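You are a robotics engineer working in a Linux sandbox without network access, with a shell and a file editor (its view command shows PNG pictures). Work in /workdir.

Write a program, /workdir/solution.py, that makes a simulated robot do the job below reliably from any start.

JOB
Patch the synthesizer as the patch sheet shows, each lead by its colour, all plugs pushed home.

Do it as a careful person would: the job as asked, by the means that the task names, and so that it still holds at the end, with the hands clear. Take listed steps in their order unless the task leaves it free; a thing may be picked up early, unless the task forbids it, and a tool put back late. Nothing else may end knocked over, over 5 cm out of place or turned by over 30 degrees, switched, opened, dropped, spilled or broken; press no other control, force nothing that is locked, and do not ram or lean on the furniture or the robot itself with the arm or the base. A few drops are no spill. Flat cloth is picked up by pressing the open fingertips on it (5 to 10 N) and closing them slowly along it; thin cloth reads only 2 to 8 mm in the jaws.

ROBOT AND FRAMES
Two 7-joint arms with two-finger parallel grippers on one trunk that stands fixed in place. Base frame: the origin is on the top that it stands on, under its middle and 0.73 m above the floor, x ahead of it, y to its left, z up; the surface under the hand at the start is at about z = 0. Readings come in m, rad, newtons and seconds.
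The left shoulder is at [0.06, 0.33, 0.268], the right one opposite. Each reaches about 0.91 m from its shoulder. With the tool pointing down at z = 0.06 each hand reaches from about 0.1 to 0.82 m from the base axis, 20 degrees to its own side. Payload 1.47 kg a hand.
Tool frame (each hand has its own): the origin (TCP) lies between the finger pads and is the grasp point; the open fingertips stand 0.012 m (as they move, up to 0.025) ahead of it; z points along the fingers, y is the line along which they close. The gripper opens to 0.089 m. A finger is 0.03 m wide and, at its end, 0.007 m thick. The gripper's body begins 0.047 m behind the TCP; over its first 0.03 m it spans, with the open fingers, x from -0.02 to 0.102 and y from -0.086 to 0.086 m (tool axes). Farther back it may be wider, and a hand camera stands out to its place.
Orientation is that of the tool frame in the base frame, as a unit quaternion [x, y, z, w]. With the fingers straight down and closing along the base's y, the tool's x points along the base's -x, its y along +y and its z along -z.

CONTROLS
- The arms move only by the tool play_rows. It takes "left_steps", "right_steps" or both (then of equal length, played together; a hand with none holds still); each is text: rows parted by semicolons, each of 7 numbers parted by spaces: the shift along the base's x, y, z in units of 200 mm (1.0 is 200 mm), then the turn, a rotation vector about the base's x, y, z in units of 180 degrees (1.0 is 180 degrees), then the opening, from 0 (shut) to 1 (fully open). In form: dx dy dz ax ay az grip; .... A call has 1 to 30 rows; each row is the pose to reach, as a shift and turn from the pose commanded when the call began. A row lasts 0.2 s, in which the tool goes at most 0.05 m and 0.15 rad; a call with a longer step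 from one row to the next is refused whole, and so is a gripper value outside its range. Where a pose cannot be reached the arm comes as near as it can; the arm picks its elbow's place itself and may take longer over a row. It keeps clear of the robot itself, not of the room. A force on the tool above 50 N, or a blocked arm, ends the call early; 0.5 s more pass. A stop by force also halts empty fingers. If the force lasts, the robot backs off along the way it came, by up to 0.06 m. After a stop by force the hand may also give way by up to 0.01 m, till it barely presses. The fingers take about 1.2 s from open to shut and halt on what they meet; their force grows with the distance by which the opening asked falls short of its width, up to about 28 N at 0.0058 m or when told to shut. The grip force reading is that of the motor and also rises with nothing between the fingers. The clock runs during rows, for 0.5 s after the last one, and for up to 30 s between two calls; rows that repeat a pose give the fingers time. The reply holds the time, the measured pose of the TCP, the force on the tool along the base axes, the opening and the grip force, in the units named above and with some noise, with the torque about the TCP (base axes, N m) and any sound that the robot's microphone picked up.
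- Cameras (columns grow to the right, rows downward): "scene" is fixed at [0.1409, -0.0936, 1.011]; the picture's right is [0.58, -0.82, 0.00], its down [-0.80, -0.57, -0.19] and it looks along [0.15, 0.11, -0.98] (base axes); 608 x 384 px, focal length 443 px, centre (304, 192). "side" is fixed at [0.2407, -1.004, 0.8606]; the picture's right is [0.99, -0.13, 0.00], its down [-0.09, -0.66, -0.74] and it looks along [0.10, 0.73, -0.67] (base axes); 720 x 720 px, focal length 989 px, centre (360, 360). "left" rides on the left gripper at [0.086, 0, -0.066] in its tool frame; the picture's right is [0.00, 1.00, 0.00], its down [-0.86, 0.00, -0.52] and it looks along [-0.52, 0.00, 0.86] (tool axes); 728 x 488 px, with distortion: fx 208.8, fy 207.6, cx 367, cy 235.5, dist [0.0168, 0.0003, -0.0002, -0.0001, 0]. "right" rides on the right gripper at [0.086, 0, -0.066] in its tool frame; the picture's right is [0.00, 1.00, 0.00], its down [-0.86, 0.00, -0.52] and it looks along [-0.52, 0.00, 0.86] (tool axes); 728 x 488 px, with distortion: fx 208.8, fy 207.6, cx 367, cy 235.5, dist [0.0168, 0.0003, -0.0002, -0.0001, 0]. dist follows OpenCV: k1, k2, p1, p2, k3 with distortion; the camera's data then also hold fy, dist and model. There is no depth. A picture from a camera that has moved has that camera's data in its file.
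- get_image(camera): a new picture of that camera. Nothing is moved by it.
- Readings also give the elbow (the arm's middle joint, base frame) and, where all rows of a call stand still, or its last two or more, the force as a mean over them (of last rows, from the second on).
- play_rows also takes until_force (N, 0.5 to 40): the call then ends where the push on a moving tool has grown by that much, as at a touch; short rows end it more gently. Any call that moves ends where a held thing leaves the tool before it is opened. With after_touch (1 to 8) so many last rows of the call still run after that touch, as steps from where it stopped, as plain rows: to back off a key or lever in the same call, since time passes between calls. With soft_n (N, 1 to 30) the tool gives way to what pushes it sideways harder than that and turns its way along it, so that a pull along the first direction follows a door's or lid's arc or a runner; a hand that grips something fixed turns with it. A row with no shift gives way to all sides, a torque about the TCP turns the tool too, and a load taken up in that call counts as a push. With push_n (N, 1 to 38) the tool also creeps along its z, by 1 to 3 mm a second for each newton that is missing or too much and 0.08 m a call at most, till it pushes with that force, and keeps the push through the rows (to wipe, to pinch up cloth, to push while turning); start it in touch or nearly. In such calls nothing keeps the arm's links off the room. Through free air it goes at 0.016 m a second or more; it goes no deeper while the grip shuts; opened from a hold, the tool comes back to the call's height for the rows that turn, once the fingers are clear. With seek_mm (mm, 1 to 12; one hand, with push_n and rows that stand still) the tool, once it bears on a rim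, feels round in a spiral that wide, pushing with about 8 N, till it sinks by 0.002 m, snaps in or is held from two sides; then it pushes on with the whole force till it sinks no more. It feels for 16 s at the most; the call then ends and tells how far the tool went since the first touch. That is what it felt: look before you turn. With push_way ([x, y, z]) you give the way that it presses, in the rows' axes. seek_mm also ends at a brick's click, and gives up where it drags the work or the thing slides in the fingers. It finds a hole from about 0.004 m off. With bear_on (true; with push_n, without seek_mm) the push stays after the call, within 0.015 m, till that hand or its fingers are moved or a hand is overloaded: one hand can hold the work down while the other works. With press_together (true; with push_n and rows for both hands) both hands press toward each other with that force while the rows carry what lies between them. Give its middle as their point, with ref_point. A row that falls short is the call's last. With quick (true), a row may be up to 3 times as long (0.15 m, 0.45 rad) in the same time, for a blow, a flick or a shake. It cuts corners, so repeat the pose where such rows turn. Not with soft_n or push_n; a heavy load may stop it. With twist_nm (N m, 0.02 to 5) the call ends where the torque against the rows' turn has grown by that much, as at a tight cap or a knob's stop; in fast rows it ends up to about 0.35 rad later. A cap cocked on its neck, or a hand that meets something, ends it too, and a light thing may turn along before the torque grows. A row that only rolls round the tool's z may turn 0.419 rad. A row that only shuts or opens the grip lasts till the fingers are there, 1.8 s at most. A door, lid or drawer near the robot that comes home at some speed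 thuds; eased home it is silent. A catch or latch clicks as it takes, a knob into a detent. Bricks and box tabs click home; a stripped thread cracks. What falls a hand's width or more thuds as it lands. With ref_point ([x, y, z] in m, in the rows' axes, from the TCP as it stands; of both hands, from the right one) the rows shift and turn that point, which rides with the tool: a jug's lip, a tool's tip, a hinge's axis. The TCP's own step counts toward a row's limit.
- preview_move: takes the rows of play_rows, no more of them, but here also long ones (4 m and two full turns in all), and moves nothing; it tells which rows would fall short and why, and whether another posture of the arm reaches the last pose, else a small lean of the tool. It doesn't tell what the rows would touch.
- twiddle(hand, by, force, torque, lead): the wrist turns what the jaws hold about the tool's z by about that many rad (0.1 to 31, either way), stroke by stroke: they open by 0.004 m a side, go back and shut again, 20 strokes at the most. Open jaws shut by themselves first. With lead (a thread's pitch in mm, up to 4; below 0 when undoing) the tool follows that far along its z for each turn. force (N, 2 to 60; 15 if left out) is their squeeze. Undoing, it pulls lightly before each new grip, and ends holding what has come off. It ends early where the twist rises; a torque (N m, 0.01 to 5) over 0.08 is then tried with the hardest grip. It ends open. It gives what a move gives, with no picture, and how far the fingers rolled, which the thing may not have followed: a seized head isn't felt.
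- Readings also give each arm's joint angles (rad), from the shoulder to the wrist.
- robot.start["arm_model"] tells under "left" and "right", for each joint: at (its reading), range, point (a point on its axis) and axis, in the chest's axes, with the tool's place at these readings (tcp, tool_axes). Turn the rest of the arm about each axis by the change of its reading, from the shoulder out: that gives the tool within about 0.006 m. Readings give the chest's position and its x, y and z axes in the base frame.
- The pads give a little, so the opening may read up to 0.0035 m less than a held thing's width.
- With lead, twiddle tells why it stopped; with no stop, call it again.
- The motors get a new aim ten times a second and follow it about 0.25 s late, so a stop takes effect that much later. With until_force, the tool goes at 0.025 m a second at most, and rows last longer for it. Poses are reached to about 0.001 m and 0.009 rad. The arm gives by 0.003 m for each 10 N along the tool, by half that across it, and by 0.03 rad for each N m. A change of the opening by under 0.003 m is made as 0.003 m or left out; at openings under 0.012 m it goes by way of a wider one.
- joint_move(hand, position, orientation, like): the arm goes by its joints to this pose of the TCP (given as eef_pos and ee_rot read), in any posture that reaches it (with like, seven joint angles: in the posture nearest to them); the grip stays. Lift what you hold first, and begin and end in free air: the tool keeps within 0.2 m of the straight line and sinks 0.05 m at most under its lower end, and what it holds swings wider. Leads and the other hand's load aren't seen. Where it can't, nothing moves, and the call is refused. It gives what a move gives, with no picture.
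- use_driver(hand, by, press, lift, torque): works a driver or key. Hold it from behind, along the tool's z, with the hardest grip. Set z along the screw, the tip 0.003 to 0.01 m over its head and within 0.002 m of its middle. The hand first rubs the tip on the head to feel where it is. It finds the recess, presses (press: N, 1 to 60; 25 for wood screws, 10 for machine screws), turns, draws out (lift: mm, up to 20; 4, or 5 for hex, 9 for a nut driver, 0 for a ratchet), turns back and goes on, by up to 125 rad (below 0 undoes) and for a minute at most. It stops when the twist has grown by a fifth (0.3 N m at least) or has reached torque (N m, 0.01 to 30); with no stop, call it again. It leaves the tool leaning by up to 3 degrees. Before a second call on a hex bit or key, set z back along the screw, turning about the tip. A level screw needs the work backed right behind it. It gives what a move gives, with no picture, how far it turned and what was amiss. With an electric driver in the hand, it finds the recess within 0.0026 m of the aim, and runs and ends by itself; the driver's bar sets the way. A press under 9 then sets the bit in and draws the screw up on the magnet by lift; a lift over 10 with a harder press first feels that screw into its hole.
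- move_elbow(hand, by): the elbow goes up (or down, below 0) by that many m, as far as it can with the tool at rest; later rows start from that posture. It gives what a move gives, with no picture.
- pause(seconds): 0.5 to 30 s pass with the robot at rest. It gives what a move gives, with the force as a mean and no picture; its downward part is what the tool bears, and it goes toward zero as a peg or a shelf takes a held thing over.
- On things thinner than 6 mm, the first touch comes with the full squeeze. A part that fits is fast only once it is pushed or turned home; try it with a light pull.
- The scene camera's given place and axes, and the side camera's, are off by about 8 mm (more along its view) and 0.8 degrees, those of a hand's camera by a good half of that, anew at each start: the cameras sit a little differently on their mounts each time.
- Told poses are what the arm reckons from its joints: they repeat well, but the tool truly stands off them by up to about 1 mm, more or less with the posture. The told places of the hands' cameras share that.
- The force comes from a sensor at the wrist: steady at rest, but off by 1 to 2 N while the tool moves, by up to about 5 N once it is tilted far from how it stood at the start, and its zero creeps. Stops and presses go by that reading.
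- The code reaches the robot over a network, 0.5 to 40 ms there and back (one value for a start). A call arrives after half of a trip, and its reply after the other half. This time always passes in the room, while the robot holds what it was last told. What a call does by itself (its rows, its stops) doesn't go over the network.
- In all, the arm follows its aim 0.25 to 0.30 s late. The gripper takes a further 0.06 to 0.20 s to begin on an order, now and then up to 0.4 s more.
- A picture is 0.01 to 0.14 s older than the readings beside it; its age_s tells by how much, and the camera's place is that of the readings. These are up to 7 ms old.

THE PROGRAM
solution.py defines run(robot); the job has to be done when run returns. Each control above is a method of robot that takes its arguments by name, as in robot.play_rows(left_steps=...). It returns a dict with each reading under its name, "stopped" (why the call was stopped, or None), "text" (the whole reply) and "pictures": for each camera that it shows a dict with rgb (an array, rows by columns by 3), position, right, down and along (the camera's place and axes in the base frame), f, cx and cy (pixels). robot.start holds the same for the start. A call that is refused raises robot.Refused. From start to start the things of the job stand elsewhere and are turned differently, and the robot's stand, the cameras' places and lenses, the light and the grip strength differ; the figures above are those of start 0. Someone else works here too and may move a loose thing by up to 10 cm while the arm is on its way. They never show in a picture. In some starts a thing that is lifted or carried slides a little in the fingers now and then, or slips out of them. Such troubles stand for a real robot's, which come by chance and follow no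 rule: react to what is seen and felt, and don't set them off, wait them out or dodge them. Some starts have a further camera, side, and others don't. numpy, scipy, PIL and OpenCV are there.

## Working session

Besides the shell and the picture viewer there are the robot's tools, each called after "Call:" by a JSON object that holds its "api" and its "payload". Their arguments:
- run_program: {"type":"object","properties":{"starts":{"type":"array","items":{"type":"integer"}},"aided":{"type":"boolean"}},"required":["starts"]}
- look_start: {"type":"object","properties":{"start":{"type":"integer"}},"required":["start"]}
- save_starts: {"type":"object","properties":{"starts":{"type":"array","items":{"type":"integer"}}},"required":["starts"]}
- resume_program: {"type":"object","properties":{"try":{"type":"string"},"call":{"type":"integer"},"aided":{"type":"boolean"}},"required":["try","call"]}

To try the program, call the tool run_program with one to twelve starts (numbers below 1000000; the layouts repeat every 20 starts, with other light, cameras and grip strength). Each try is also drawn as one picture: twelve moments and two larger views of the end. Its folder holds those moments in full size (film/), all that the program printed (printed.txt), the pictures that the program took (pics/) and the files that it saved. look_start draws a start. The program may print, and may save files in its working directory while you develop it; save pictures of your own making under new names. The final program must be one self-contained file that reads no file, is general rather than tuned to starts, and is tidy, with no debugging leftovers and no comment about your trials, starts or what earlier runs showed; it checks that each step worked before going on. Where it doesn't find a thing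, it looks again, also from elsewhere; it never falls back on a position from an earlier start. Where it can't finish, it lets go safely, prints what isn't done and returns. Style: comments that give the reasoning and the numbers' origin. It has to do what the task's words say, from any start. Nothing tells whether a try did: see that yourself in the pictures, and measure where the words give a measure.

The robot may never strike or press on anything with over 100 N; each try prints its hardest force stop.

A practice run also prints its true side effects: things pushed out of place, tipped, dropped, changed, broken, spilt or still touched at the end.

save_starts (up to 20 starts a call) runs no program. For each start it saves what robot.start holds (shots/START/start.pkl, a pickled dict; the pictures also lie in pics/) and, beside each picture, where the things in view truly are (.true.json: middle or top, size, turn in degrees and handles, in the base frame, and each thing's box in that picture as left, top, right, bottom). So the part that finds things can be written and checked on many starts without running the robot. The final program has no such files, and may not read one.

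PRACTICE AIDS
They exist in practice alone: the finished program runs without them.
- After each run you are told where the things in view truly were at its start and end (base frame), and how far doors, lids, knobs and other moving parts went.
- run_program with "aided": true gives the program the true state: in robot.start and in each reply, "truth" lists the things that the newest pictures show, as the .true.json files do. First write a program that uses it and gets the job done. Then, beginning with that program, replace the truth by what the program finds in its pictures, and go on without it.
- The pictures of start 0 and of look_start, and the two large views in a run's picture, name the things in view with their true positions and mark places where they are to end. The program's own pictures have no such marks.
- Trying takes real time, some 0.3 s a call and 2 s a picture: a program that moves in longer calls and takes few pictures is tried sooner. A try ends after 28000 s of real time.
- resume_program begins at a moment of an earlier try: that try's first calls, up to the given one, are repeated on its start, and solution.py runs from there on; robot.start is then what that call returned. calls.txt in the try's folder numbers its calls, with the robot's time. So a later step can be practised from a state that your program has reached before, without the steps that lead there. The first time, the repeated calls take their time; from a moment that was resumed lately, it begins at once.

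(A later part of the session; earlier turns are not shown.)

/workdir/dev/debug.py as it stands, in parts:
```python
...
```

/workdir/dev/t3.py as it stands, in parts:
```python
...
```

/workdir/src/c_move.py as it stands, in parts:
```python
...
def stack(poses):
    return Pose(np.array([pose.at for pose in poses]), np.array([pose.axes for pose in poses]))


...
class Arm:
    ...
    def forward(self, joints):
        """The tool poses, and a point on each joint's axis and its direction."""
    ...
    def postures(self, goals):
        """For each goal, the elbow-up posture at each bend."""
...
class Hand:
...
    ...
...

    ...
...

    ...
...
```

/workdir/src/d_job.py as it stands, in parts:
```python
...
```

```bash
        return np.concatenate([np.stack(arm, axis=1), hand], axis=1)


class Hand:
    """Plans and makes one arm's moves. Long moves go by the joints, in short hops that have been
    checked, since the robot's own choice of elbow takes no heed of the room."""

    PARKED = np.array([0.15, -0.45, 0, 2.2, 0, 1.39, -2.3])  # fingers down, high at its own side

    def __init__(self, job, name):
        self.job, self.name, self.scene = job, name, job.scene
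        self.arm, self.camera = Arm(job.reading, name), Camera()
        self.side = self.arm.side
        self.asked = self.width  # the opening last asked for
        self.held = None         # the plug in the fingers, in the tool frame
        self.other = None

    def read(self, what):
        return np.array(self.job.reading[f"{self.name}_{what}"])

    @property
    def pose(self):
        return Pose(self.read("eef_pos"), Rotation.from_quat(self.read("ee_rot")).as_matrix())

    @property
    def joints(self):
        return self.read("joint angles")

    @property
    def width(self):
        return float(self.read("gripper_width"))

    @property
    def opening(self):
        return round(self.width, 3)

    def costs(self, joints):
        """How awkward each posture is; infinite where it is not allowed."""
        shape, joints = joints.shape[:-1], joints.reshape(-1, 7)
        valid = np.isfinite(joints).all(axis=1)
        joints = np.where(valid[:, None], joints, self.PARKED)
        state = self.arm.forward(joints)
        balls, radii = self.arm.balls(*state), Arm.RADII
        others = self.other.arm.balls(*self.other.arm.forward(self.other.joints))[0]
        apart = np.linalg.norm(balls[:, :, None] - others, axis=-1) - radii[:, None] - radii
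        foot = self.arm.points[0]
        room = np.min([
            (self.scene.reach[self.side] - self.side * balls[..., 1] - radii).min(axis=1) * 3,
            (self.scene.room(balls[:, :10]) - radii[:10]).min(axis=1) - 0.01,
            (np.linalg.norm(balls[..., :2], axis=-1) - radii).min(axis=1) - 0.05,  # the mast
            (segment_distance(balls[:, 8:], foot * (1, 1, 0), foot + 0.1 * Z)
             - radii[8:]).min(axis=1) - 0.065,
            apart.min(axis=(1, 2)) - 0.015], axis=0)
        slack = np.minimum(joints - self.arm.low, self.arm.high - joints).min(axis=1)
        agility = np.linalg.svd(self.arm.jacobian(*state), compute_uv=False)[:, -1]
        costs = (2 * shortfall(room, 0.04) ** 2 + 2 * shortfall(slack, 0.2) ** 2
                 + 2 * shortfall(agility, 0.07) ** 2 + 0.3 * np.abs(joints[:, 2]))
        allowed = valid & (room > 0) & (slack > 0.03) & (agility > 0.015)
        return np.where(allowed, costs, np.inf).reshape(shape)

    def best_postures(self, goals):
        joints = self.arm.postures(goals)
        costs = self.costs(joints)
        return joints[np.arange(len(joints)), costs.argmin(axis=1)], costs.min(axis=1)

    def route(self, poses, start):
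        """The easiest unbroken run of postures from start through the poses, and its cost."""
        seeds = np.tile(start, (len(Arm.BENDS), 1))
        seeds[:, 0] += seeds[:, 2] - Arm.BENDS
        seeds[:, 2] = Arm.BENDS
        layers = []
        for pose in poses:
            layers.append(self.arm.solve(pose, seeds))
            seeds = np.where(np.isfinite(layers[-1]), layers[-1], seeds)
        costs = self.costs(np.array(layers))
        costs[:-1] /= len(poses)  # the last posture counts as much as all on the way
        before, totals, choices = start[None], np.zeros(1), []
        for layer, cost in zip(layers, costs):
            jump = np.nan_to_num(np.abs(layer[:, None] - before).max(axis=2), nan=9)
            options = totals + np.where(jump < 0.7, 0.5 * jump ** 2, np.inf)
            choices.append(options.argmin(axis=1))
            before, totals = layer, options.min(axis=1) + cost
        lane, path = totals.argmin(), []
        for layer, choice in zip(layers[::-1], choices[::-1]):
            path.append(layer[lane])
            lane = choice[lane]
        return np.array(path[::-1]), totals.min()

    def swing(self, start, end):
        """Postures straight between two, if they keep the empty hand clear of everything."""
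        path = np.linspace(start, end, int(np.abs(end - start).max() / 0.1) + 2)[1:]
        tools = self.arm.forward(path)[0]
        cords = self.scene.cord_room(carry_points(tools, gripper_points(self.opening)))
        clear = (np.isfinite(self.costs(path)) & (cords.min(axis=1) > 0)
                 & (self.scene.hand_room(tools, self.opening) > 0.02))
        # Leaving a tight place is allowed, but not coming into another.
        return path if clear[-1] and clear[clear.argmax():].all() and clear.argmax() < 4 else None

    def way_to(self, goal):
        for stops in ([], [self.PARKED], [self.PARKED * (1, 1, 1, 1, 1, 1, 0)]):
            ends = [self.joints, *stops, goal]
            legs = [self.swing(a, b) for a, b in zip(ends, ends[1:])]
            if all(leg is not None for leg in legs):
                return np.concatenate(legs)
        return None

    def follow(self, path):
        """Go through a run of postures, in hops from which the run strays but little."""
        path = np.vstack([self.joints, path])
        places = self.arm.forward(path)[0].at
        done = 0
        while done < len(path) - 1:
            hop = done + 1
            while hop < len(path) - 1 and np.abs(path[hop + 1] - path[done]).max() < 0.9:
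                straight = self.arm.forward(np.linspace(path[done], path[hop + 1], 30))[0].at
                strays = np.linalg.norm(places[done:hop + 2, None] - straight, axis=2).min(axis=1)
                if strays.max() > 0.008:
                    break
                hop += 1
            tool = self.arm.forward(path[hop])[0]
            self.job.call("joint_move", hand=self.name, position=tool.at[0].tolist(),
                          orientation=Rotation.from_matrix(tool.axes[0]).as_quat().tolist(),
                          like=path[hop].tolist())
            self.check()
            done = hop

    def travel(self, goal):
        """Take the empty hand up from where it is and over to a posture."""
        self.rise()
        path = self.way_to(goal)
        if path is None:
            self.other.park()
            path = self.way_to(goal)
        if path is None:
            raise Trouble(f"the {self.name} arm has no clear way")
        self.follow(path)

    def park(self):
        if np.abs(self.joints - self.PARKED).max() > 0.2:
            self.rise()
            path = self.way_to(self.PARKED)
            if path is None:
                raise Trouble(f"the {self.name} arm has no clear way back")
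            self.follow(path)

    def headroom(self, pose):
        """How far the hand has to go up from a pose to be over the cords."""
        return 0.195 - to_world(pose, gripper_points(self.opening))[:, 2].min()

    def rise(self):
        by = self.headroom(self.pose)
        if by > 0.012:
            path, cost = self.route(blend(self.pose, raised(self.pose, by)), self.joints)
            if np.isfinite(cost):
                self.follow(path)
            else:
                self.slide(raised(self.pose, by), touch=15)

    def slide(self, goal, step=0.01, touch=None):
        """A short straight move. With touch (N) it ends at that push, and tells whether it did."""
        now = self.pose
        shift, spin = goal.at - now.at, turn_between(now.axes, goal.axes)
        count = min(int(max(np.linalg.norm(shift) / step, np.linalg.norm(spin) / 0.08)) + 1, 29)
        shares = [*(np.arange(1, count + 1) / count), 1.0]  # the last row lets the arm settle
        self.play([np.concatenate([shift / 0.2, spin / np.pi]) * share for share in shares],
                  **({"until_force": touch} if touch else {}))
        return self.check(touch)

    def grip(self, opening):
        self.asked = opening
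        self.play([np.zeros(6)] * 2)

    def play(self, rows, **options):
        grip = min(self.asked / 0.089, 1.0)
        text = "; ".join(" ".join(f"{value:.5f}" for value in (*row, grip)) for row in rows)
        self.job.call("play_rows", **{f"{self.name}_steps": text}, **options)

    def check(self, touch=None):
        """Whether the last move ended at the touch asked for; any other stop is trouble."""
        stopped = self.job.reading["stopped"]
        if self.held is not None and self.width < 0.003:
            self.held = None
            raise Trouble("the plug slipped out of the fingers")
        if stopped and not (touch and "as was asked" in stopped):
            raise Trouble(f"the {self.name} arm was stopped: {stopped}")
        return bool(stopped)

    def look(self):
        picture = self.job.robot.get_image(camera=self.name)["pictures"][self.name]
        return self.view_of(picture)

    def view_of(self, picture):
        return View(picture, self.camera, [(hand.pose, hand.width) for hand in (self, self.other)])

    def look_at(self, target, distance, dislike):
        """Take the empty hand where its camera sees the target, and take a picture.

        dislike gives a cost for each direction from the target to the camera.
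        """
        self.rise()
        ways = np.array([turn(Z, bearing) @ turn(Y, -height) @ X for height in range(25, 90, 10)
                         for bearing in range(0, 360, 15 if height < 60 else 30)])
        eyes = np.concatenate([target + ways * distance * more for more in (1, 1.2, 1.4)])
        eye_costs = np.tile(dislike(ways), 3) + np.repeat([0, 0.4, 0.8], len(ways))
        eye_costs += 5 * behind_case(self.scene.synth, target + 0.008 * Z, eyes)
        tilts = list(itertools.product(range(-30, 91, 30), (-30, -15, 0, 15), (-30, 0, 30)))
        turns = np.array([turn(Z, self.side * yaw) @ turn(Y, pitch) @ turn(X, roll) @ DOWN
                          for yaw, pitch, roll in tilts])
        # The camera's picture is clear of the fingers above its middle row.
        local = (target - eyes)[:, None, None] @ turns @ CAMERA.axes
        right, down = (local[..., 0, i] / np.maximum(local[..., 0, 2], 1e-3) for i in (0, 1))
        costs = (eye_costs[:, None] + 0.3 * right ** 2 + (down + 0.3) ** 2
                 + 0.2 * (1 + turns[:, 2, 2]))
        places = eyes[:, None] - turns @ CAMERA.at
        lowest = places[..., 2] + (turns[:, 2] @ gripper_points(self.opening).T).min(axis=1)
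        costs[(np.abs(right) > 1) | (down < -0.75) | (down > -0.08) | (lowest < 0.19)] = np.inf
        order = np.argsort(costs, axis=None)[:np.isfinite(costs).sum()]
        for batch in np.array_split(order[:900], 6):
            i, j = np.unravel_index(batch, costs.shape)
            joints, awkward = self.best_postures(Pose(places[i, j], turns[j]))
            totals = costs[i, j] + awkward + 0.15 * np.abs(joints - self.joints).max(axis=1)
            for k in np.argsort(totals)[:12]:
                path = self.way_to(joints[k]) if np.isfinite(totals[k]) else None
                if path is not None:
                    self.follow(path)
                    return self.look()
        raise Trouble(f"the {self.name} hand finds no place to look from")


E
python3 - <<'E'
s=open('/workdir/src/a_head.py').read()
s=s.replace('''class Trouble(''','''# A hand camera's nominal place in its tool frame (right, down and along as columns).
CAMERA = Pose(np.array([0.086, 0, -0.066]),
              np.array([[0, 1, 0], [-0.856, 0, -0.517], [-0.517, 0, 0.856]]).T)


class Trouble(''').replace('''as columns


# A hand''','''as columns

# A hand''')
open('/workdir/src/a_head.py','w').write(s)
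E
cat > src/d_job.py <<'E'
# -------------------------------------------------------------------------------- planning

# How to take a plug: the tool's pose and opening, the arm's posture, and the plug in the tool.
Grip = namedtuple("Grip", "hand plug tool opening joints held cost")

# (lean over the cord, station along the plug, camera turned to the other side)
# For plugging in, the fingers' corner takes the rear of the barrel and leaves its front free.
FINAL_GRIPS = [(lean, -0.010, False) for lean in (40, 45, 50, 55, 60)]
SHIFTING_GRIPS = [(lean, station, flip) for lean in (-30, -15, 0, 15, 30)
                  for station in (-0.004, 0.008, 0.036) for flip in (False, True)]


def in_tool(tool, plug):
    """A plug as the closing fingers set it: in the plane midway between them."""
    return Plug(to_frame(tool, plug.centre) * (1, 0, 1), unit(plug.axis @ tool.axes * (1, 0, 1)))


def in_world(tool, held):
    return Plug(to_world(tool, held.centre), tool.axes @ held.axis)


def frame_of(plug):
    """A frame on a plug with x along it and y level."""
    level = np.cross(Z, plug.axis)
    y = unit(level) if np.linalg.norm(level) > 0.05 else Y
    x = unit(plug.axis - y * (plug.axis @ y))
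    return Pose(plug.centre, np.column_stack([x, y, np.cross(x, y)]))


def find_grips(hand, plug, kinds, but=None):
    """The grips of these kinds that have room and that the arm can take, best first."""
    scene, frame = hand.scene, frame_of(plug)
    lying = plug.centre[2] - scene.ground(plug.centre[None])[0] < 0.011
    rolls = (0, -4, 4) if lying else (0, -10, 10, -25, 25, -45, 45)
    if abs(plug.axis[2]) > 0.7:
        rolls = range(-180, 180, 20)
    tools, depths, costs = [], [], []
    for (lean, station, flip), roll, skew in itertools.product(kinds, rolls, (0, -8, 8)):
        # A skewed hand swivels the plug into line as it closes.
        axes = frame.axes @ turn(Z, skew) @ turn(X, roll) @ turn(Y, 180 - lean) @ turn(Z, 180)
        # The plug's axis crosses the pads at this point, 12 mm above their lowest corner.
        x, slope = -0.0105 * np.clip(lean / 35, -1, 1), np.radians(abs(lean))
        cross = np.array([x, 0, 0.025 - (0.012 - (0.0155 - abs(x)) * np.sin(slope)) / np.cos(slope)])
        tools.append(Pose(plug.centre + station * plug.axis - axes @ cross,
                          axes @ turn(Z, 180 * flip)))
        costs.append(0.04 * abs(skew) + 0.01 * abs(roll) + 0.4 * (station > COLLAR)
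                     + 0.02 * abs(lean - (54 if kinds is FINAL_GRIPS else 0)))
    tools, grips = stack(tools), []
    for opening in (0.030, 0.023):
        tips = carry_points(tools, gripper_points(opening)[:16])
        lift = np.maximum((scene.ground(tips) + 0.001 - tips[..., 2]).max(axis=1), 0)
        depths = 0.012 - lift * frame.axes[2, 2]
        poses = Pose(tools.at + lift[:, None] * Z, tools.axes)
        fit = np.flatnonzero((depths > 0.0042) & (lift < 0.012))
        room = scene.hand_room(Pose(poses.at[fit], poses.axes[fit]), opening, but or plug)
        fit, room = fit[room > 0.003], room[room > 0.003]
        if not len(fit):
            continue
        joints, awkward = hand.best_postures(Pose(poses.at[fit], poses.axes[fit]))
        totals = (np.array(costs)[fit] + awkward + 3 * shortfall(room, 0.009)
                  + 4 * shortfall(depths[fit], 0.007) + 0.5 * (opening < 0.03))
        for i, posture, total in zip(fit, joints, totals):
            if np.isfinite(total):
                tool = Pose(poses.at[i], poses.axes[i])
                grips.append(Grip(hand, plug, tool, opening, posture, in_tool(tool, plug), total))
    return sorted(grips, key=lambda grip: grip.cost)


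def carry_route(hand, start, joints, goal, held, but=None):
    """Postures that take a held plug from one tool pose to another, and their cost.

    The way is kept as low as there is room for, as a high one drags the lead's other plug.
    """
    scene = hand.scene
    poses = blend(start, goal, held.centre)
    lifts = np.arange(0, 0.2, 0.015)
    tools = stack([raised(pose, lift) for pose in poses for lift in lifts])
    plug = carry_points(tools, plug_points(held))
    room = np.minimum(scene.hand_room(tools, 0.015, but), scene.room(plug).min(axis=1) - 0.005)
    stems = np.concatenate([scene.plug_obstacles(but), scene.cord_stems()])
    apart = np.linalg.norm(plug[:, ::3, None] - stems, axis=-1).min(axis=(1, 2), initial=np.inf)
    room = np.minimum(room, apart - 0.01).reshape(len(poses), -1)
    # Near its ends the way needs no more room than the ends themselves have.
    needed = np.minimum(0.018, room[-1, 0] - 0.002 + 0.004 * np.arange(len(poses))[::-1])
    tight = room < needed[:, None]
    least = np.where(tight.any(axis=1), len(lifts) - tight[:, ::-1].argmax(axis=1), 0) * 0.015
    least = np.maximum(least, np.append(least[1:], 0))
    heights = np.array([to_world(pose, held.centre)[2] for pose in poses])
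    # Go up once and down once.
    wanted = heights + least
    wanted = np.minimum(np.maximum.accumulate(wanted), np.maximum.accumulate(wanted[::-1])[::-1])
    marks = [start, raised(start, max(wanted[0] - heights[0], 0.025)),
             *(raised(pose, max(lift, 0.025 - 0.008 * i, 0))
               for i, (pose, lift) in enumerate(zip(poses, wanted - heights))), goal]
    return hand.route([pose for a, b in zip(marks, marks[1:]) for pose in blend(a, b)], joints)


def upright(held, place, heading):
    """The tool pose that stands a held plug upright, its tip at a place, the hand facing a way."""
    side = unit(np.cross(held.axis, Z))
    own = np.column_stack([np.cross(side, -held.axis), side, -held.axis])
    axes = turn(Z, heading + 180) @ own.T
    return Pose(place - axes @ (held.centre + TIP * held.axis), axes)


def heading_of(tool):
    return np.degrees(np.arctan2(tool.axes[1, 2], tool.axes[0, 2]))


def find_headings(hand, held, jack):
    """The ways that the hand may face to push a held plug home, best first, with their costs."""
    scene, headings = hand.scene, np.arange(-90, 91, 7.5)
    home = scene.jack(jack) + (HOME_Z - PANEL_Z - TIP) * Z
    tools = stack([upright(held, home, heading) for heading in headings])
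    room = scene.hand_room(tools, 0.027)
    bent = shortfall(gripper_distances(tools, 0.027, scene.cord_stems()), 0.012).sum(axis=1)
    over_panel = scene.ground(carry_points(tools, CAMERA.at[None]))[:, 0] > BOARD_Z
    costs = hand.best_postures(tools)[1] + 3 * shortfall(room, 0.01) + 0.15 * bent + 0.5 * over_panel
    costs[room < 0.003] = np.inf
    return [(headings[i], costs[i]) for i in np.argsort(costs) if np.isfinite(costs[i])]


def plan_carry(hand, start, joints, held, jack, but=None):
    """The way from a grip to the hover over a jack, or None."""
    for heading, _ in find_headings(hand, held, jack)[:8]:
        goal = upright(held, hand.scene.jack(jack) + HOVER * Z, heading)
        path, cost = carry_route(hand, start, joints, goal, held, but)
        if np.isfinite(cost):
            return path
    return None


def plan_final_grip(hand, plug, jack, but=None):
    """The best grip from which the plug can go straight into the jack, or None."""
    tried = []
    for grip in find_grips(hand, plug, FINAL_GRIPS, but):
        # Of the many like grips, try a few that differ in the wrist's turn or in their lean.
        kind = (grip.joints[6] > 0, round(grip.held.axis[0], 1))
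        if kind not in tried and len(tried) < 4:
            tried.append(kind)
            if plan_carry(hand, grip.tool, grip.joints, grip.held, jack, but or plug) is not None:
                return grip
    return None


def free_places(scene, plug, tether, views):
    """Poses for a plug lying on the board with room about it, the most convenient first.

    tether: the jack that holds the lead's other end, if one does.
    """
    others = scene.plug_obstacles(plug)
    places = []
    for x, y, yaw in itertools.product(np.arange(-0.135, 0.0, 0.015), np.arange(0.235, 0.33, 0.0125),
                                       range(-10, 41, 10)):
        for side in (1, -1):
            place = Plug(to_world(scene.synth, (x, side * y, BOARD_Z + BARREL_RADIUS)),
                         scene.synth.axes @ turn(Z, side * yaw) @ -X)
            points = plug_points(place)
            apart = np.linalg.norm(points[:, None] - others, axis=-1).min(initial=1)
            stretch = np.linalg.norm(points[0] - scene.jack(tether)) if tether else 0
            if apart > 0.04 and stretch < 0.75 * CORD_LENGTH:
                places.append((10 * np.linalg.norm(place.centre - plug.centre) + 4 * stretch
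                               + 0.008 * angle_between(place.axis, plug.axis), place))
    return [place for _, place in sorted(places, key=lambda entry: entry[0])]


def laid_at(grip_tool, held, place):
    """The tool pose that lays a held plug at a place with its fingers level."""
    y = frame_of(place).axes[:, 1] * np.sign(frame_of(in_world(grip_tool, held)).axes[:, 1]
                                             @ grip_tool.axes[:, 1])
    axes = (np.column_stack([place.axis, y, np.cross(place.axis, y)])
            @ np.column_stack([held.axis, Y, np.cross(held.axis, Y)]).T)
    tool = Pose(place.centre - axes @ held.centre, axes)
    tips = to_world(tool, gripper_points(0.015)[:16])[:, 2].min()
    return raised(tool, max(BOARD_Z + 0.001 - tips, 0))


# --------------------------------------------------------------------------------- the job

HOVER = 0.012  # the plug's tip over the panel while it is measured


class Job:
    def __init__(self, robot):
        self.robot, self.reading, self.scene = robot, robot.start, Scene()
        self.left, self.right = self.hands = Hand(self, "left"), Hand(self, "right")
        self.left.other, self.right.other = self.right, self.left
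        self.patch = {}
        self.last_seen = {}  # colour: where to look first for its loose plugs

    def call(self, control, **arguments):
        try:
            self.reading = getattr(self.robot, control)(**arguments)
        except self.robot.Refused as refusal:
            raise Trouble(f"the robot refused a move: {refusal}") from None

    def hand_for(self, point):
        return self.left if point[1] > 0 else self.right

    def free_jacks(self):
        return [jack for jack in JACKS if jack not in self.scene.seated]

    def pose_hand(self, hand, at, axes):
        joints, cost = hand.best_postures(stack([Pose(np.asarray(at), axes)]))
        if not np.isfinite(cost[0]):
            raise Trouble(f"the {hand.name} hand cannot get there")
        hand.travel(joints[0])

    # ---- finding things

    def find_synth(self):
        """Find the panel, in the pictures at the start or else from other places."""
        views = [hand.view_of(self.reading["pictures"][hand.name]) for hand in self.hands]
        for hand in self.hands:
            hand.grip(0.03)
        spots = iter(itertools.product((0.36, 0.28, 0.46), (0.12, -0.12, 0.25, -0.25)))
        while True:
            score, synth = max((find_panel(view, list(JACKS)) for view in views), key=lambda e: e[0])
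            if score > 0.66:
                break
            spot = next(spots, None)
            if spot is None:
                raise Trouble("the synthesizer is nowhere to be seen")
            hand = self.hand_for(spot)
            self.pose_hand(hand, (*spot, 0.27), turn(Z, 20 * hand.side) @ DOWN)
            views = [hand.look()]
        self.scene.synth = synth
        for side in (1, -1):  # the bench runs on for 0.1 m or more past the board's ends
            self.scene.reach[side] = max(self.scene.reach[side], side * synth.at[1] + 0.455)

    def calibrate(self):
        """Fit both cameras' mounts, from views of the panel with the hand turned and tilted."""
        sightings = []
        middle = to_world(self.scene.synth, (-0.035, 0, PANEL_Z))
        for hand in self.hands:
            hand.other.park()
            for yaw, pitch, roll in ((0, 0, 0), (60, -10, 0), (20, -30, 0), (-20, 10, -20)):
                axes = turn(Z, hand.side * yaw) @ turn(Y, pitch) @ turn(X, hand.side * roll) @ DOWN
                eye = middle - 0.23 * axes @ CAMERA.axes @ unit(np.array([0, -0.35, 1]))
                try:
                    self.pose_hand(hand, eye - axes @ CAMERA.at, axes)
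                except Trouble:
                    continue
                view = hand.look()
                self.follow_synth(view, 0.012)
                sightings.append((view, find_rings(view, self.scene.synth, JACKS, 0.014)))
        self.scene.synth, miss = fit_panel(sightings, self.scene.synth,
                                           [hand.camera for hand in self.hands])
        for hand in self.hands:
            views = [view for view, rings in sightings if view.camera is hand.camera and len(rings) > 7]
            if len(views) < 2 or miss > 0.5:
                raise Trouble("the cameras could not be calibrated")
            balance_white(views[0], self.scene.synth)

    def follow_synth(self, view, reach=0.005):
        """Notice in a view from above if the synthesizer has been moved."""
        scene, jacks = self.scene, self.free_jacks()
        shown = view.shows(to_world(scene.synth, [JACKS[jack] for jack in jacks])).sum()
        if shown < 4 or len(find_rings(view, scene.synth, jacks, reach)) > shown / 3:
            return False
        score, synth = find_panel(view, jacks)
        rings = find_rings(view, synth, jacks, 0.008) if score > 0.66 else {}
        if len(rings) < max(4, len(jacks) - 2):
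            return False
        scene.synth = fit_panel([(view, rings)], synth)[0]
        return True

    def find_patch(self):
        """Read the sheet, from in front of it and, if that fails, from other places."""
        for x, y, z, pitch in ((0.13, 0, 0.38, -28), (0.08, 0.1, 0.38, -33), (0.08, -0.1, 0.38, -33),
                               (0.15, 0, 0.42, -20), (0.02, 0, 0.36, -38)):
            at = to_world(self.scene.synth, (x, y, z))
            hand = self.left if y > 0 else self.right
            try:
                hand.other.park()
                self.pose_hand(hand, at, self.scene.synth.axes @ turn(Y, pitch) @ DOWN)
                self.scene.sheet, self.patch = read_sheet(hand.look())
                return
            except Trouble as trouble:
                print(f"Reading the sheet: {trouble}.")
        raise Trouble("the patch sheet could not be read")

    def may_be_loose(self, points):
        """Where a loose plug can be: not in the case, the sheet or a jack."""
        scene = self.scene
        free = (scene.room(points) > 0.002) & (points[:, 2] < 0.15)
        for jack in scene.seated:
            free &= segment_distance(points, scene.jack(jack), scene.jack(jack) + 0.04 * Z) > 0.013
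        return free

    def look_round(self, hand, target, count=2):
        """Views of a place from well apart, from the open side of it."""
        outward = unit((target - self.scene.synth.at) * (1, 1, 0) + 4 * 0.1 * Z)
        views = []
        for _ in range(count):
            def dislike(ways):
                return angle_between(ways, outward) / 40 + sum(
                    4 * shortfall(angle_between(ways, view.at - target), 40) for view in views)
            views.append(hand.look_at(target, 0.27, dislike))
            self.follow_synth(views[-1])
        return views

    def survey(self):
        """Note where each lead's plugs lie."""
        for hand in self.hands:
            views = self.look_round(hand, to_world(self.scene.synth, (-0.09, hand.side * 0.26, 0.016)))
            for colour in self.patch:
                plugs = find_plugs(views, colour, self.scene.synth, self.may_be_loose)
                if len(plugs) > len(self.scene.loose.get(colour, ())):
                    self.scene.loose[colour] = plugs[:2]
                    self.last_seen[colour] = plugs[0].centre
            hand.park()

    def find_loose(self, colour):
        """Look for a lead's loose plugs where they last were, then all round the synthesizer."""
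        scene = self.scene
        spots = [to_world(scene.synth, spot) for spot in
                 ((-0.05, 0.25, 0.016), (-0.05, -0.25, 0.016), (-0.16, 0, 0.016), (0, 0, 0.075),
                  (0.14, 0.15, 0.016), (0.14, -0.15, 0.016))]
        if colour in self.last_seen:
            first = self.last_seen[colour]
            spots = [first] + sorted(spots, key=lambda spot: np.linalg.norm(spot - first))
        for spot in spots:
            hand = self.hand_for(spot)
            try:
                hand.other.park()
                views = self.look_round(hand, spot, 3)
            except Trouble as trouble:
                print(f"Looking for the {colour} lead: {trouble}.")
                continue
            for other in self.patch:
                missing = 2 - list(scene.seated.values()).count(other)
                near = [plug for plug in scene.loose.get(other, ())
                        if np.linalg.norm(plug.centre - spot) < 0.2]
                if missing and (near or other == colour):
                    plugs = find_plugs(views, other, scene.synth, self.may_be_loose)[:missing]
                    scene.loose[other] = [self.settled(plug) for plug in plugs]
                    if plugs:
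                        self.last_seen[other] = plugs[0].centre
            if scene.loose.get(colour):
                return scene.loose[colour]
        raise Trouble(f"no loose {colour} plug is to be seen")

    def settled(self, plug):
        """A plug that is seen lying flat, within the error of seeing, is taken to do so."""
        height = self.scene.ground(plug.centre[None])[0] + BARREL_RADIUS
        if abs(plug.centre[2] - height) < 0.002 and abs(plug.axis[2]) < 0.07:
            return Plug(np.append(plug.centre[:2], height), unit(plug.axis * (1, 1, 0)))
        return plug

    # ---- handling a plug

    def take(self, grip, colour):
        """Come down over a plug, make sure of it from close by, and close on it."""
        hand, scene = grip.hand, self.scene
        hand.other.park()
        hand.rise()
        if abs(hand.width - grip.opening) > 0.003:
            hand.grip(grip.opening)
        near = raised(grip.tool, 0.03)
        path, cost = hand.route(blend(grip.tool, near)
                                + blend(near, raised(near, hand.headroom(near))), grip.joints)
        if not np.isfinite(cost):
            raise Trouble("the arm cannot come down on the plug")
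        hand.travel(path[-1])
        hand.follow(path[1:-1][::-1])
        plug, matches = fit_plug([hand.look()], colour, scene.synth, grip.plug)
        if (not is_plug(matches, 1) or np.linalg.norm(plug.centre - grip.plug.centre) > 0.006
                or angle_between(plug.axis, grip.plug.axis) > 10):
            raise Trouble(f"the {colour} plug is not where it was")
        before, now = frame_of(grip.plug), frame_of(plug)
        tool = Pose(to_world(now, to_frame(before, grip.tool.at)),
                    now.axes @ before.axes.T @ grip.tool.axes)
        hand.slide(raised(tool, 0.014))
        # Feel for the ground, which the fingertips are to clear by a millimetre.
        if hand.slide(raised(tool, -0.0035), 0.002, touch=3):
            hand.slide(raised(hand.pose, 0.0008))
        if hand.pose.at[2] > tool.at[2] + 0.003:
            raise Trouble("something lies under the fingers")
        hand.grip(0)
        on_pin = (to_world(tool, 0.02 * Z) - plug.centre) @ plug.axis > COLLAR + 0.005
        if abs(hand.width - 2 * (PIN_RADIUS if on_pin else BARREL_RADIUS)) > 0.003:
            raise Trouble(f"the fingers did not close on the {colour} plug")
        hand.held = in_tool(hand.pose, plug)
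        scene.loose[colour] = [other for other in scene.loose[colour] if other is not grip.plug]

    def tether(self, colour):
        return next((jack for jack, own in self.scene.seated.items() if own == colour), None)

    def plan_shift(self, plugs, colour, jack):
        """A grip and a place to lay a plug where a final grip has room, or None."""
        grips = [grip for plug in plugs for hand in self.hands if hand.side * plug.centre[1] > -0.15
                 for grip in find_grips(hand, plug, SHIFTING_GRIPS)[:12]]
        verdicts = {}
        for grip in sorted(grips, key=lambda grip: grip.cost)[:12]:
            for place in free_places(self.scene, grip.plug, self.tether(colour), None)[:150]:
                key = (id(grip.plug), *place.centre.round(4), *place.axis.round(2))
                if key not in verdicts:
                    verdicts[key] = self.is_handy(place, jack, grip.plug)
                if not verdicts[key]:
                    continue
                tool = laid_at(grip.tool, grip.held, place)
                if self.scene.hand_room(stack([tool]), 0.023, grip.plug)[0] > 0.004:
                    cost = carry_route(grip.hand, grip.tool, grip.joints, raised(tool, 0.01),
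                                       grip.held, grip.plug)[1]
                    if np.isfinite(cost):
                        return grip, place
                break
        return None

    def is_handy(self, place, jack, but):
        """Whether a plug lying there can be plugged in, even if its cord swivels it a little."""
        hand = self.hand_for(place.centre)
        inward = Plug(place.centre, turn(Z, -10 * hand.side) @ place.axis)
        tool = Pose(np.zeros(3), frame_of(inward).axes @ turn(Y, 130) @ turn(Z, 180))
        tool = Pose(place.centre - tool.axes @ (-0.004, 0, 0.028), tool.axes)
        if self.scene.hand_room(stack([tool]), 0.03, but)[0] < 0.006:
            return False
        grips = find_grips(hand, place, FINAL_GRIPS, but)
        return bool(grips) and grips[0].cost < 2.5 and grips[0].joints[6] < 0

    def lay_down(self, hand, colour, place):
        tool = laid_at(hand.pose, hand.held, place)
        path, cost = carry_route(hand, hand.pose, hand.joints, raised(tool, 0.01), hand.held)
        if not np.isfinite(cost):
            raise Trouble("the arm cannot carry the plug there")
        self.last_seen[colour] = place.centre
        hand.follow(path)
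        hand.slide(raised(tool, -0.002), 0.002, touch=3)
        hand.held = None
        hand.grip(0.026)
        hand.slide(raised(hand.pose, 0.03))

    def measure_held(self, hand, colour, jack, watch):
        """The held plug's pose against the jack, from its own camera and the other hand's."""
        scene = self.scene
        expected = in_world(hand.pose, hand.held)
        own = hand.look()
        if watch:
            side = hand.pose.axes[:, 1] * np.sign(hand.pose.axes[1, 1]) * hand.other.side
            best = unit(side + 0.6 * Z + 0.4 * unit(hand.pose.axes[:, 2] * (1, 1, 0)))
            other = hand.other.look_at(expected.centre, 0.22,
                                       lambda ways: angle_between(ways, best) / 15)
        else:
            other = hand.other.look()
        views = [own, other]
        for view in views:
            rings = find_rings(view, scene.synth, self.free_jacks(), 0.006)
            if rings:
                anchor(view, scene.synth, rings, scene.jack(jack))
        plug, matches = fit_plug(views, colour, scene.synth, expected)
        if not is_plug(matches):
            plug, matches = fit_plug(views, colour, scene.synth,
                                     guess_plug(views, colour, scene.synth, expected.centre))
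        if not is_plug(matches) or plug.axis[2] > 0:
            raise Trouble(f"the held {colour} plug cannot be made out")
        tool = hand.pose
        hand.held = Plug(to_frame(tool, plug.centre), plug.axis @ tool.axes)
        return plug

    def insert(self, hand, colour, jack):
        scene = self.scene
        path = plan_carry(hand, hand.pose, hand.joints, hand.held, jack)
        if path is None:
            raise Trouble("the arm cannot carry the plug to its jack")
        hand.follow(path)
        place = scene.jack(jack)
        for attempt in range(5):
            plug = self.measure_held(hand, colour, jack, attempt == 0)
            off = np.linalg.norm((plug.centre + TIP * plug.axis - place)[:2])
            heading = heading_of(hand.pose)
            hand.slide(upright(hand.held, place + HOVER / 2 * Z, heading), 0.004)
            if off > 0.004 or angle_between(plug.axis, -Z) > 5:
                continue  # after a large correction, look again
            # In the hole the first 9 mm go with under 4 N.
            hand.slide(upright(hand.held, place - 0.009 * Z, heading), 0.001, touch=6)
            plug = in_world(hand.pose, hand.held)
            if plug.centre[2] - TIP < PANEL_Z - 0.005:
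                break
            hand.slide(raised(hand.pose, HOVER))
        else:
            raise Trouble(f"the {colour} plug does not find its jack")
        hand.slide(raised(hand.pose, HOME_Z - plug.centre[2] - 0.004), 0.001, touch=24)
        snapped = "snap" in self.reading["text"]
        hand.held = None
        scene.seated[jack] = colour
        hand.grip(0.027)
        if not snapped:
            self.push_home(hand, jack)
        self.withdraw(hand)

    def push_home(self, hand, jack):
        """Push a standing plug by its shoulder, with the fingers half closed on either side."""
        corner = np.array([0.0155, 0, 0.025])
        axes = hand.pose.axes
        home = Pose(self.scene.jack(jack) + (HOME_Z - SHOULDER - PANEL_Z) * Z - axes @ corner, axes)
        hand.slide(raised(home, 0.018), 0.005)
        hand.grip(0.0105)
        hand.slide(raised(home, -0.006), 0.001, touch=28)
        short = hand.pose.at[2] - home.at[2]
        hand.grip(0.027)
        print("pushed; short by", short)

    def withdraw(self, hand):
        hand.slide(Pose(hand.pose.at - 0.05 * hand.pose.axes[:, 2], hand.pose.axes))
        hand.rise()

    def let_go(self, hand, colour):
        """After trouble: lay down what the hand holds and take it up out of the way."""
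        if hand.held is not None:
            plug = in_world(hand.pose, hand.held)
            for place in free_places(self.scene, plug, self.tether(colour), None)[:10]:
                try:
                    hand.other.park()
                    self.lay_down(hand, colour, place)
                    break
                except Trouble:
                    if hand.held is None:
                        break
        hand.held = None
        if hand.width < 0.022:
            hand.grip(0.027)
        hand.rise()

    def plug_in(self, colour, jack):
        for _ in range(8):
            try:
                plugs = self.find_loose(colour)
                for hand in self.hands:
                    hand.park()
                grips = [plan_final_grip(self.hand_for(plug.centre), plug, jack) for plug in plugs]
                grips = sorted(filter(None, grips), key=lambda grip: grip.cost)
                if grips and grips[0].cost < 4:
                    self.take(grips[0], colour)
                    self.insert(grips[0].hand, colour, jack)
                    return
                shift = self.plan_shift(plugs, colour, jack)
                if shift is None:
                    raise Trouble(f"the {colour} plug lies where no grip has room")
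                self.take(shift[0], colour)
                self.lay_down(shift[0].hand, colour, shift[1])
            except Trouble as trouble:
                print(f"The {colour} lead: {trouble}.")
                for hand in self.hands:
                    self.let_go(hand, colour)

    def do(self):
        self.find_synth()
        self.calibrate()
        self.find_patch()
        self.survey()
        scene = self.scene

        def away(colour):
            return np.linalg.norm(self.last_seen.get(colour, 9 * Z) - scene.synth.at)

        # The inner leads go first, and each first to the jack nearer to it, so that no lead is
        # dragged over another and the trailing plug moves least.
        for colour in sorted(self.patch, key=away):
            lying = self.last_seen.get(colour, scene.synth.at)
            for jack in sorted(self.patch[colour], key=lambda j: np.linalg.norm(scene.jack(j) - lying)):
                self.plug_in(colour, jack)
        for hand in self.hands:
            hand.park()


def run(robot):
    Job(robot).do()
E
cat > dev/debug.py <<'E'


# ======== development wrapper (not part of the final program) ========
import time as _time, pickle as _pickle, traceback as _tb, os as _os
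np.set_printoptions(precision=4, suppress=True, linewidth=220)
_LOG = open('log.txt', 'w'); _VIEWS = []; _T0 = _time.time()
def _log(*a):
    print('[%4.0f]' % (_time.time() - _T0), *a, file=_LOG, flush=True)
_print = print
def print(*a, **k):
    if not k: _log('PRINT', *a)
    _print(*a, **k)
def _truth(job, colour=None):
    if 'truth' not in job.robot.start: return []
    r = job.robot.preview_move(left_steps='0 0 0 0 0 0 1')
    return [(t['name'][0], t['centre'], t['yaw'], t['tilt']) for t in r.get('truth', []) if 'plug' in t['name'] and (colour is None or colour in t['name'])]
def _fmt(p): return 'c%s ax%s' % (p.centre + 0.0085 * p.axis, p.axis.round(3))
_call = Job.call
def _dcall(self, control, **a):
    try: _call(self, control, **a)
    except Trouble as t:
        _log('  REFUSED', control, a, t); raise
    r = self.reading; h = a.get('hand') or ('left' if 'left_steps' in a else 'right')
    extra = [l[:110] for l in r['text'].split('\n') if not l.startswith(('left_', 'right_', 'chest', 'clock')) and 'joints allow' not in l]
    dq = '' if 'like' not in a else 'dq%.2f' % np.abs(np.array(a['like']) - r[h + '_joint angles']).max()
    _log('   ', control[:5], h[0], 't%.0f' % r['clock'], r[h + '_eef_pos'], 'q', np.round(r[h + '_joint angles'], 2), dq, 'F', r[h + '_wrist_force'], 'w', r[h + '_gripper_width'], a.get('until_force', ''), extra or '')
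Job.call = _dcall
_view_of = Hand.view_of
def _dview(self, picture):
    v = _view_of(self, picture); v.index = len(_VIEWS)
    _VIEWS.append(dict(hand=self.name, picture={**picture, 'rgb': cv2.imencode('.jpg', picture['rgb'], [cv2.IMWRITE_JPEG_QUALITY, 97, cv2.IMWRITE_JPEG_SAMPLING_FACTOR, cv2.IMWRITE_JPEG_SAMPLING_FACTOR_444])[1]}, mount=self.camera.mount.copy(), gains=self.camera.gains.copy(),
                       grippers=[(tuple(p), w) for p, w in v.grippers], synth=self.scene.synth and tuple(self.scene.synth), seated=dict(self.scene.seated)))
    _log('    view', v.index, self.name, v.at.round(3)); return v
Hand.view_of = _dview
def _wrap(owner, name, show=None, truth=False):
    f = getattr(owner, name) if owner else globals()[name]
    def g(*a, **k):
        t = _time.time()
        if owner: _log(name, *[x for x in a[1:] if isinstance(x, (str, bool)) or (isinstance(x, tuple) and isinstance(x[0], str))])
        try: r = f(*a, **k)
        except Trouble as e:
            _log('  <-', name, 'TROUBLE', e, _truth(a[0]) if truth else ''); raise
        if show: _log('  <-', name, '%.1fs' % (_time.time() - t), show(a, r))
        if truth: _log('     TRUTH', _truth(a[0], next((x for x in a[1:] if isinstance(x, str)), None)))
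        return r
    setattr(owner, name, g) if owner else globals().__setitem__(name, g)
def _grip(g): return g and '%s %s open %.3f cost %.2f held %s %s q %s' % (g.hand.name, _fmt(g.plug), g.opening, g.cost, g.held.centre, g.held.axis.round(2), g.joints.round(2))
_SHOW = dict(
    calibrate=(lambda a, r: (a[0].scene.synth.at, a[0].scene.synth.axes[1, 0], [(h.camera.mount, h.camera.gains) for h in a[0].hands]), False),
    find_patch=(lambda a, r: (a[0].scene.sheet.at, a[0].patch), False),
    survey=(lambda a, r: {c: [_fmt(p) for p in v] for c, v in a[0].scene.loose.items()}, False),
    find_loose=(lambda a, r: [_fmt(p) for p in r], True), take=(lambda a, r: a[1].hand.held, True),
    plan_shift=(lambda a, r: r and (_grip(r[0]), _fmt(r[1])), False), lay_down=(None, True),
    measure_held=(lambda a, r: (_fmt(r), 'tip-jack', ((r.centre + TIP * r.axis - a[0].scene.jack(a[3])) * 1000).round(1), 'heading %.0f' % heading_of(a[1].pose)), True),
    insert=(None, True), push_home=(None, False), plug_in=(None, False), let_go=(None, False))
for _n, (_s, _t) in _SHOW.items():
    if hasattr(Job, _n): _wrap(Job, _n, _s, _t)
_wrap(None, 'plan_final_grip', lambda a, r: _grip(r))
_wrap(None, 'fit_plug', lambda a, r: ([v.index for v in a[0]], a[1], _fmt(r[0]), r[1].round(2).tolist()))
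_run = run
def run(robot):
    try: _run(robot)
    except Exception:
        _log(_tb.format_exc()); _print(_tb.format_exc()[-700:])
    finally:
        _pickle.dump(_VIEWS, open('views.pkl', 'wb')); _log('END')
E
cat > build.sh <<'E'
#!/bin/bash
# build.sh [final]
cd /workdir; cat src/a_head.py src/b_see.py src/c_move.py src/d_job.py > dev/clean.py
if [ "$1" = final ]; then cp dev/clean.py solution.py; else cat dev/clean.py dev/debug.py > solution.py; fi
python3 -m pyflakes dev/clean.py 2>/dev/null; python3 -c "import ast;ast.parse(open('/workdir/solution.py').read())"; wc -l dev/clean.py
E
chmod +x build.sh; ./build.sh
cat > dev/t3.py <<'E'
import pickle,json,time,sys
exec(open('dev/clean.py').read())
np.set_printoptions(precision=3,suppress=True,linewidth=200)
class Fake:
    class Refused(Exception): pass
    def __init__(s,n): s.start=pickle.load(open(f'shots/{n}/start.pkl','rb'))
def setup(n):
    job=Job(Fake(n)); T=json.load(open(f'shots/{n}/pics/000_scene.true.json'))['things']; d={t['name']:t for t in T}
    sy=d['desktop synthesizer']; sc=job.scene
    sc.synth=Pose(np.array(sy['centre'][:2]+[0]),turn(Z,sy['yaw']+90)); sh=d['patch sheet']; sc.sheet=Pose(np.array([sh['centre'][0]-0.095,sh['centre'][1],0]),np.eye(3))
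    for side in(1,-1): sc.reach[side]=max(0.465,side*sc.synth.at[1]+0.455)
    for c,ys in dict(green=(.332,.288),blue=(.237,.193),yellow=(-.193,-.237),red=(-.288,-.332)).items():
        sc.loose[c]=[Plug(to_world(sc.synth,(-0.0875,y,0.0165)),sc.synth.axes@-X) for y in ys]
    job.reading=dict(job.reading)
    for h in job.hands: job.reading[h.name+'_joint angles']=Hand.PARKED; job.reading[h.name+'_gripper_width']=0.03
    return job
def gs(g): return g and 'y%.3f open %.3f cost %.2f held %s %s q %s z %s'%(g.plug.centre[1],g.opening,g.cost,g.held.centre,g.held.axis,g.joints.round(2),g.tool.axes[:,2])
if __name__=='__main__':
  for n in map(int,sys.argv[1:]):
    job=setup(n); sc=job.scene; print('start',n,sc.synth.at,job.left.arm.forward(Hand.PARKED)[0],job.left.costs(Hand.PARKED[None]))
    for c,jack in (('blue',('OUT',0)),('yellow',('IN',5)),('red',('OUT',3)),('green',('IN',3))):
        for p in sc.loose[c]:
            t=time.time(); h=job.hand_for(p.centre); g=plan_final_grip(h,p,jack); print(c,'%.1fs'%(time.time()-t),gs(g))
            if g: print('     ',[(a,round(b,2)) for a,b in np.array(find_headings(h,g.held,jack)[:5]).tolist()])
        if c in('blue','yellow'):
            sc.loose[c]=[min(sc.loose[c],key=lambda p:abs(p.centre[1]-sc.synth.at[1]))]; sc.seated[jack]=c
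            t=time.time(); r=job.plan_shift(sc.loose[c],c,jack); print('  shift %.1fs'%(time.time()-t),r and (gs(r[0]),to_frame(sc.synth,r[1].centre),r[1].axis)); sc.loose[c]=[]
E
python3 dev/t3.py 0
```

```text
1520 dev/clean.py
start 0 [ 0.37  -0.023  0.   ] Pose(at=array([[0.403, 0.278, 0.323]]), axes=array([[[-0.77 , -0.638,  0.002],
        [-0.638,  0.77 , -0.   ],
        [-0.001, -0.001, -1.   ]]])) [1.015]
blue 0.1s y0.214 open 0.030 cost 0.82 held [-0.008  0.     0.023] [0.643 0.    0.766] q [-0.08  0.39  0.3   2.3   0.19  1.3  -2.88] z [-0.759 -0.107 -0.643]
      [(22.5, 0.0), (30.0, 0.0), (37.5, 0.0), (15.0, 0.1), (52.5, 0.5)]
blue 0.0s None
  shift 0.5s ('y0.170 open 0.030 cost 1.31 held [-0.04   0.     0.012] [ 0.966 -0.     0.259] q [ 0.63 -0.16 -0.    2.84  0.19  0.71 -2.81] z [-0.256  0.036 -0.966]', array([-0.075,  0.235,  0.017]), array([-0.94 , -0.342,  0.   ]))
yellow 0.0s None
yellow 0.6s y-0.260 open 0.030 cost 1.13 held [-0.008 -0.     0.023] [ 0.643 -0.     0.766] q [-0.19  0.37  0.3   2.32  0.11  1.32 -2.94] z [-0.759  0.107 -0.643]
      [(-67.5, 0.0), (-45.0, 0.0), (-52.5, 0.0), (-60.0, 0.0), (-37.5, 0.0)]
  shift 0.3s ('y-0.216 open 0.030 cost 1.86 held [0.036 0.    0.018] [-1. -0.  0.] q [-0.06 -0.57  0.9   3.08  0.83  0.61  0.03] z [-0.  0. -1.]', array([-0.09 , -0.235,  0.017]), array([-0.985,  0.174,  0.   ]))
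red 2.0s None
red 2.3s None
green 2.3s None
green 1.6s y0.265 open 0.030 cost 1.56 held [-0.009 -0.     0.024] [0.643 0.    0.766] q [-0.12  0.38  0.3   2.29  0.01  1.35 -2.9 ] z [-0.766  0.045 -0.641]
      [(0.0, 0.0), (7.5, 0.0), (-15.0, 0.0), (15.0, 0.0), (-7.5, 0.0)]
```

```bash
cd /workdir; wc -l src/*; python3 - <<'E'
import re
s=open('src/c_move.py').read()
s=s.replace("PARKED = np.array([0.15, -0.45, 0, 2.2, 0, 1.39, -2.3])","PARKED = np.array([0.1, -0.3, 0, 2.1, 0, 1.34, -2.3])")
open('src/c_move.py','w').write(s)
E
./build.sh; cat > dev/t4.py <<'E'
exec(open('dev/t3.py').read().split("if __name__")[0])
job=setup(0); sc=job.scene; h=job.right
print(job.left.arm.forward(Hand.PARKED)[0].at,job.left.costs(Hand.PARKED[None]))
for reach in (0.478,0.6):
  sc.reach[-1]=reach
  for p in sc.loose['red']:
    G=find_grips(h,p,FINAL_GRIPS); print(len(G))
    for g in G[:3]+[g for g in G if g.joints[6]<0][:3]: print(gs(g), plan_carry(h,g.tool,g.joints,g.held,('OUT',3),p) is not None)
g=G[0]; Q=h.arm.postures(stack([g.tool]))[0]; print(Q,h.costs(Q))
E
python3 dev/t4.py
```

```text
  125 src/a_head.py
  409 src/b_see.py
  418 src/c_move.py
  568 src/d_job.py
 1520 total
1520 dev/clean.py
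[[0.449 0.291 0.315]] [0.028]
90
y-0.311 open 0.030 cost 0.89 held [-0.009 -0.     0.023] [0.574 0.    0.819] q [ 0.94  0.69 -0.9   2.22  0.41  1.54  2.76] z [-0.819  0.    -0.574] False
y-0.311 open 0.030 cost 0.93 held [-0.008 -0.     0.023] [0.643 0.    0.766] q [ 0.95  0.57 -0.9   2.3   0.38  1.43  2.82] z [-0.766  0.    -0.643] False
y-0.311 open 0.030 cost 0.96 held [-0.008  0.     0.023] [0.643 0.    0.766] q [ 1.01  0.57 -0.9   2.3   0.32  1.41  2.78] z [-0.759 -0.107 -0.643] False
y-0.311 open 0.030 cost 2.10 held [-0.008  0.     0.025] [0.707 0.    0.707] q [-0.22  0.29  0.3   2.39 -0.07  1.27 -2.97] z [-0.707 -0.049 -0.705] True
y-0.311 open 0.030 cost 2.22 held [-0.007 -0.     0.025] [ 0.76 -0.    0.65] q [-0.27  0.2   0.3   2.47  0.01  1.18 -2.94] z [-0.644  0.037 -0.764] True
y-0.311 open 0.030 cost 2.35 held [-0.007  0.     0.025] [0.766 0.    0.643] q [-0.22  0.2   0.3   2.47 -0.05  1.18 -2.98] z [-0.643 -0.053 -0.764] True
90
y-0.355 open 0.030 cost 0.85 held [-0.009 -0.     0.023] [0.574 0.    0.819] q [ 0.54  0.52 -0.6   2.24  0.17  1.44  2.89] z [-0.819  0.    -0.574] False
y-0.355 open 0.030 cost 0.93 held [-0.008 -0.     0.023] [0.643 0.    0.766] q [ 0.84  0.57 -0.9   2.3   0.3   1.4   2.76] z [-0.766  0.    -0.643] False
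y-0.355 open 0.030 cost 0.96 held [-0.008 -0.     0.023] [ 0.643 -0.     0.766] q [ 0.78  0.57 -0.9   2.3   0.36  1.42  2.8 ] z [-0.759  0.107 -0.643] False
y-0.355 open 0.030 cost 4.40 held [-0.007 -0.     0.025] [ 0.76 -0.    0.65] q [-0.39  0.2   0.3   2.47 -0.08  1.19 -3.  ] z [-0.644  0.037 -0.764] True
90
y-0.311 open 0.030 cost 0.88 held [-0.009 -0.     0.023] [0.574 0.    0.819] q [-0.56  0.52  0.6   2.24 -0.18  1.45 -2.89] z [-0.819  0.    -0.574] True
y-0.311 open 0.030 cost 0.93 held [-0.008 -0.     0.023] [0.643 0.    0.766] q [ 0.95  0.57 -0.9   2.3   0.38  1.43  2.82] z [-0.766  0.    -0.643] False
y-0.311 open 0.030 cost 0.96 held [-0.008  0.     0.023] [0.643 0.    0.766] q [ 1.01  0.57 -0.9   2.3   0.32  1.41  2.78] z [-0.759 -0.107 -0.643] False
y-0.311 open 0.030 cost 0.88 held [-0.009 -0.     0.023] [0.574 0.    0.819] q [-0.56  0.52  0.6   2.24 -0.18  1.45 -2.89] z [-0.819  0.    -0.574] True
y-0.311 open 0.030 cost 0.98 held [-0.007 -0.     0.024] [0.707 0.    0.707] q [-0.87  0.44  0.9   2.39 -0.26  1.3  -2.83] z [-0.707  0.    -0.707] True
y-0.311 open 0.030 cost 1.09 held [-0.01  -0.     0.021] [0.5   0.    0.866] q [-0.55  0.62  0.6   2.16 -0.2   1.53 -2.86] z [-0.866  0.    -0.5  ] True
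90
y-0.355 open 0.030 cost 0.85 held [-0.009 -0.     0.023] [0.574 0.    0.819] q [ 0.54  0.52 -0.6   2.24  0.17  1.44  2.89] z [-0.819  0.    -0.574] False
y-0.355 open 0.030 cost 0.93 held [-0.008 -0.     0.023] [0.643 0.    0.766] q [ 0.84  0.57 -0.9   2.3   0.3   1.4   2.76] z [-0.766  0.    -0.643] False
y-0.355 open 0.030 cost 0.96 held [-0.008 -0.     0.023] [ 0.643 -0.     0.766] q [ 0.78  0.57 -0.9   2.3   0.36  1.42  2.8 ] z [-0.759  0.107 -0.643] False
y-0.355 open 0.030 cost 1.06 held [-0.007 -0.     0.024] [ 0.707 -0.     0.707] q [-1.03  0.45  0.9   2.38 -0.28  1.31 -2.85] z [-0.7    0.098 -0.707] True
y-0.355 open 0.030 cost 1.36 held [-0.006 -0.     0.024] [ 0.766 -0.     0.643] q [-1.04  0.32  0.9   2.46 -0.22  1.2  -2.92] z [-0.637  0.089 -0.766] False
y-0.355 open 0.030 cost 1.43 held [-0.01  -0.     0.021] [ 0.5   -0.     0.866] q [-0.72  0.62  0.6   2.16 -0.22  1.54 -2.87] z [-0.858  0.121 -0.5  ] True
[[ 0.837  0.686 -0.9    2.224  0.338  1.499  2.709]
 [ 0.541  0.524 -0.6    2.235  0.17   1.443  2.887]
 [ 0.242  0.455 -0.3    2.239  0.052  1.427  3.011]
 [-0.059  0.435 -0.     2.239 -0.048  1.427  3.115]
 [-0.358  0.455  0.3    2.236 -0.147  1.439 -3.065]
 [-0.657  0.525  0.6    2.23  -0.262  1.469 -2.943]
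 [-0.949  0.686  0.9    2.215 -0.422  1.542 -2.771]] [0.27  0.232 1.315   inf   inf 0.57  0.295]
```

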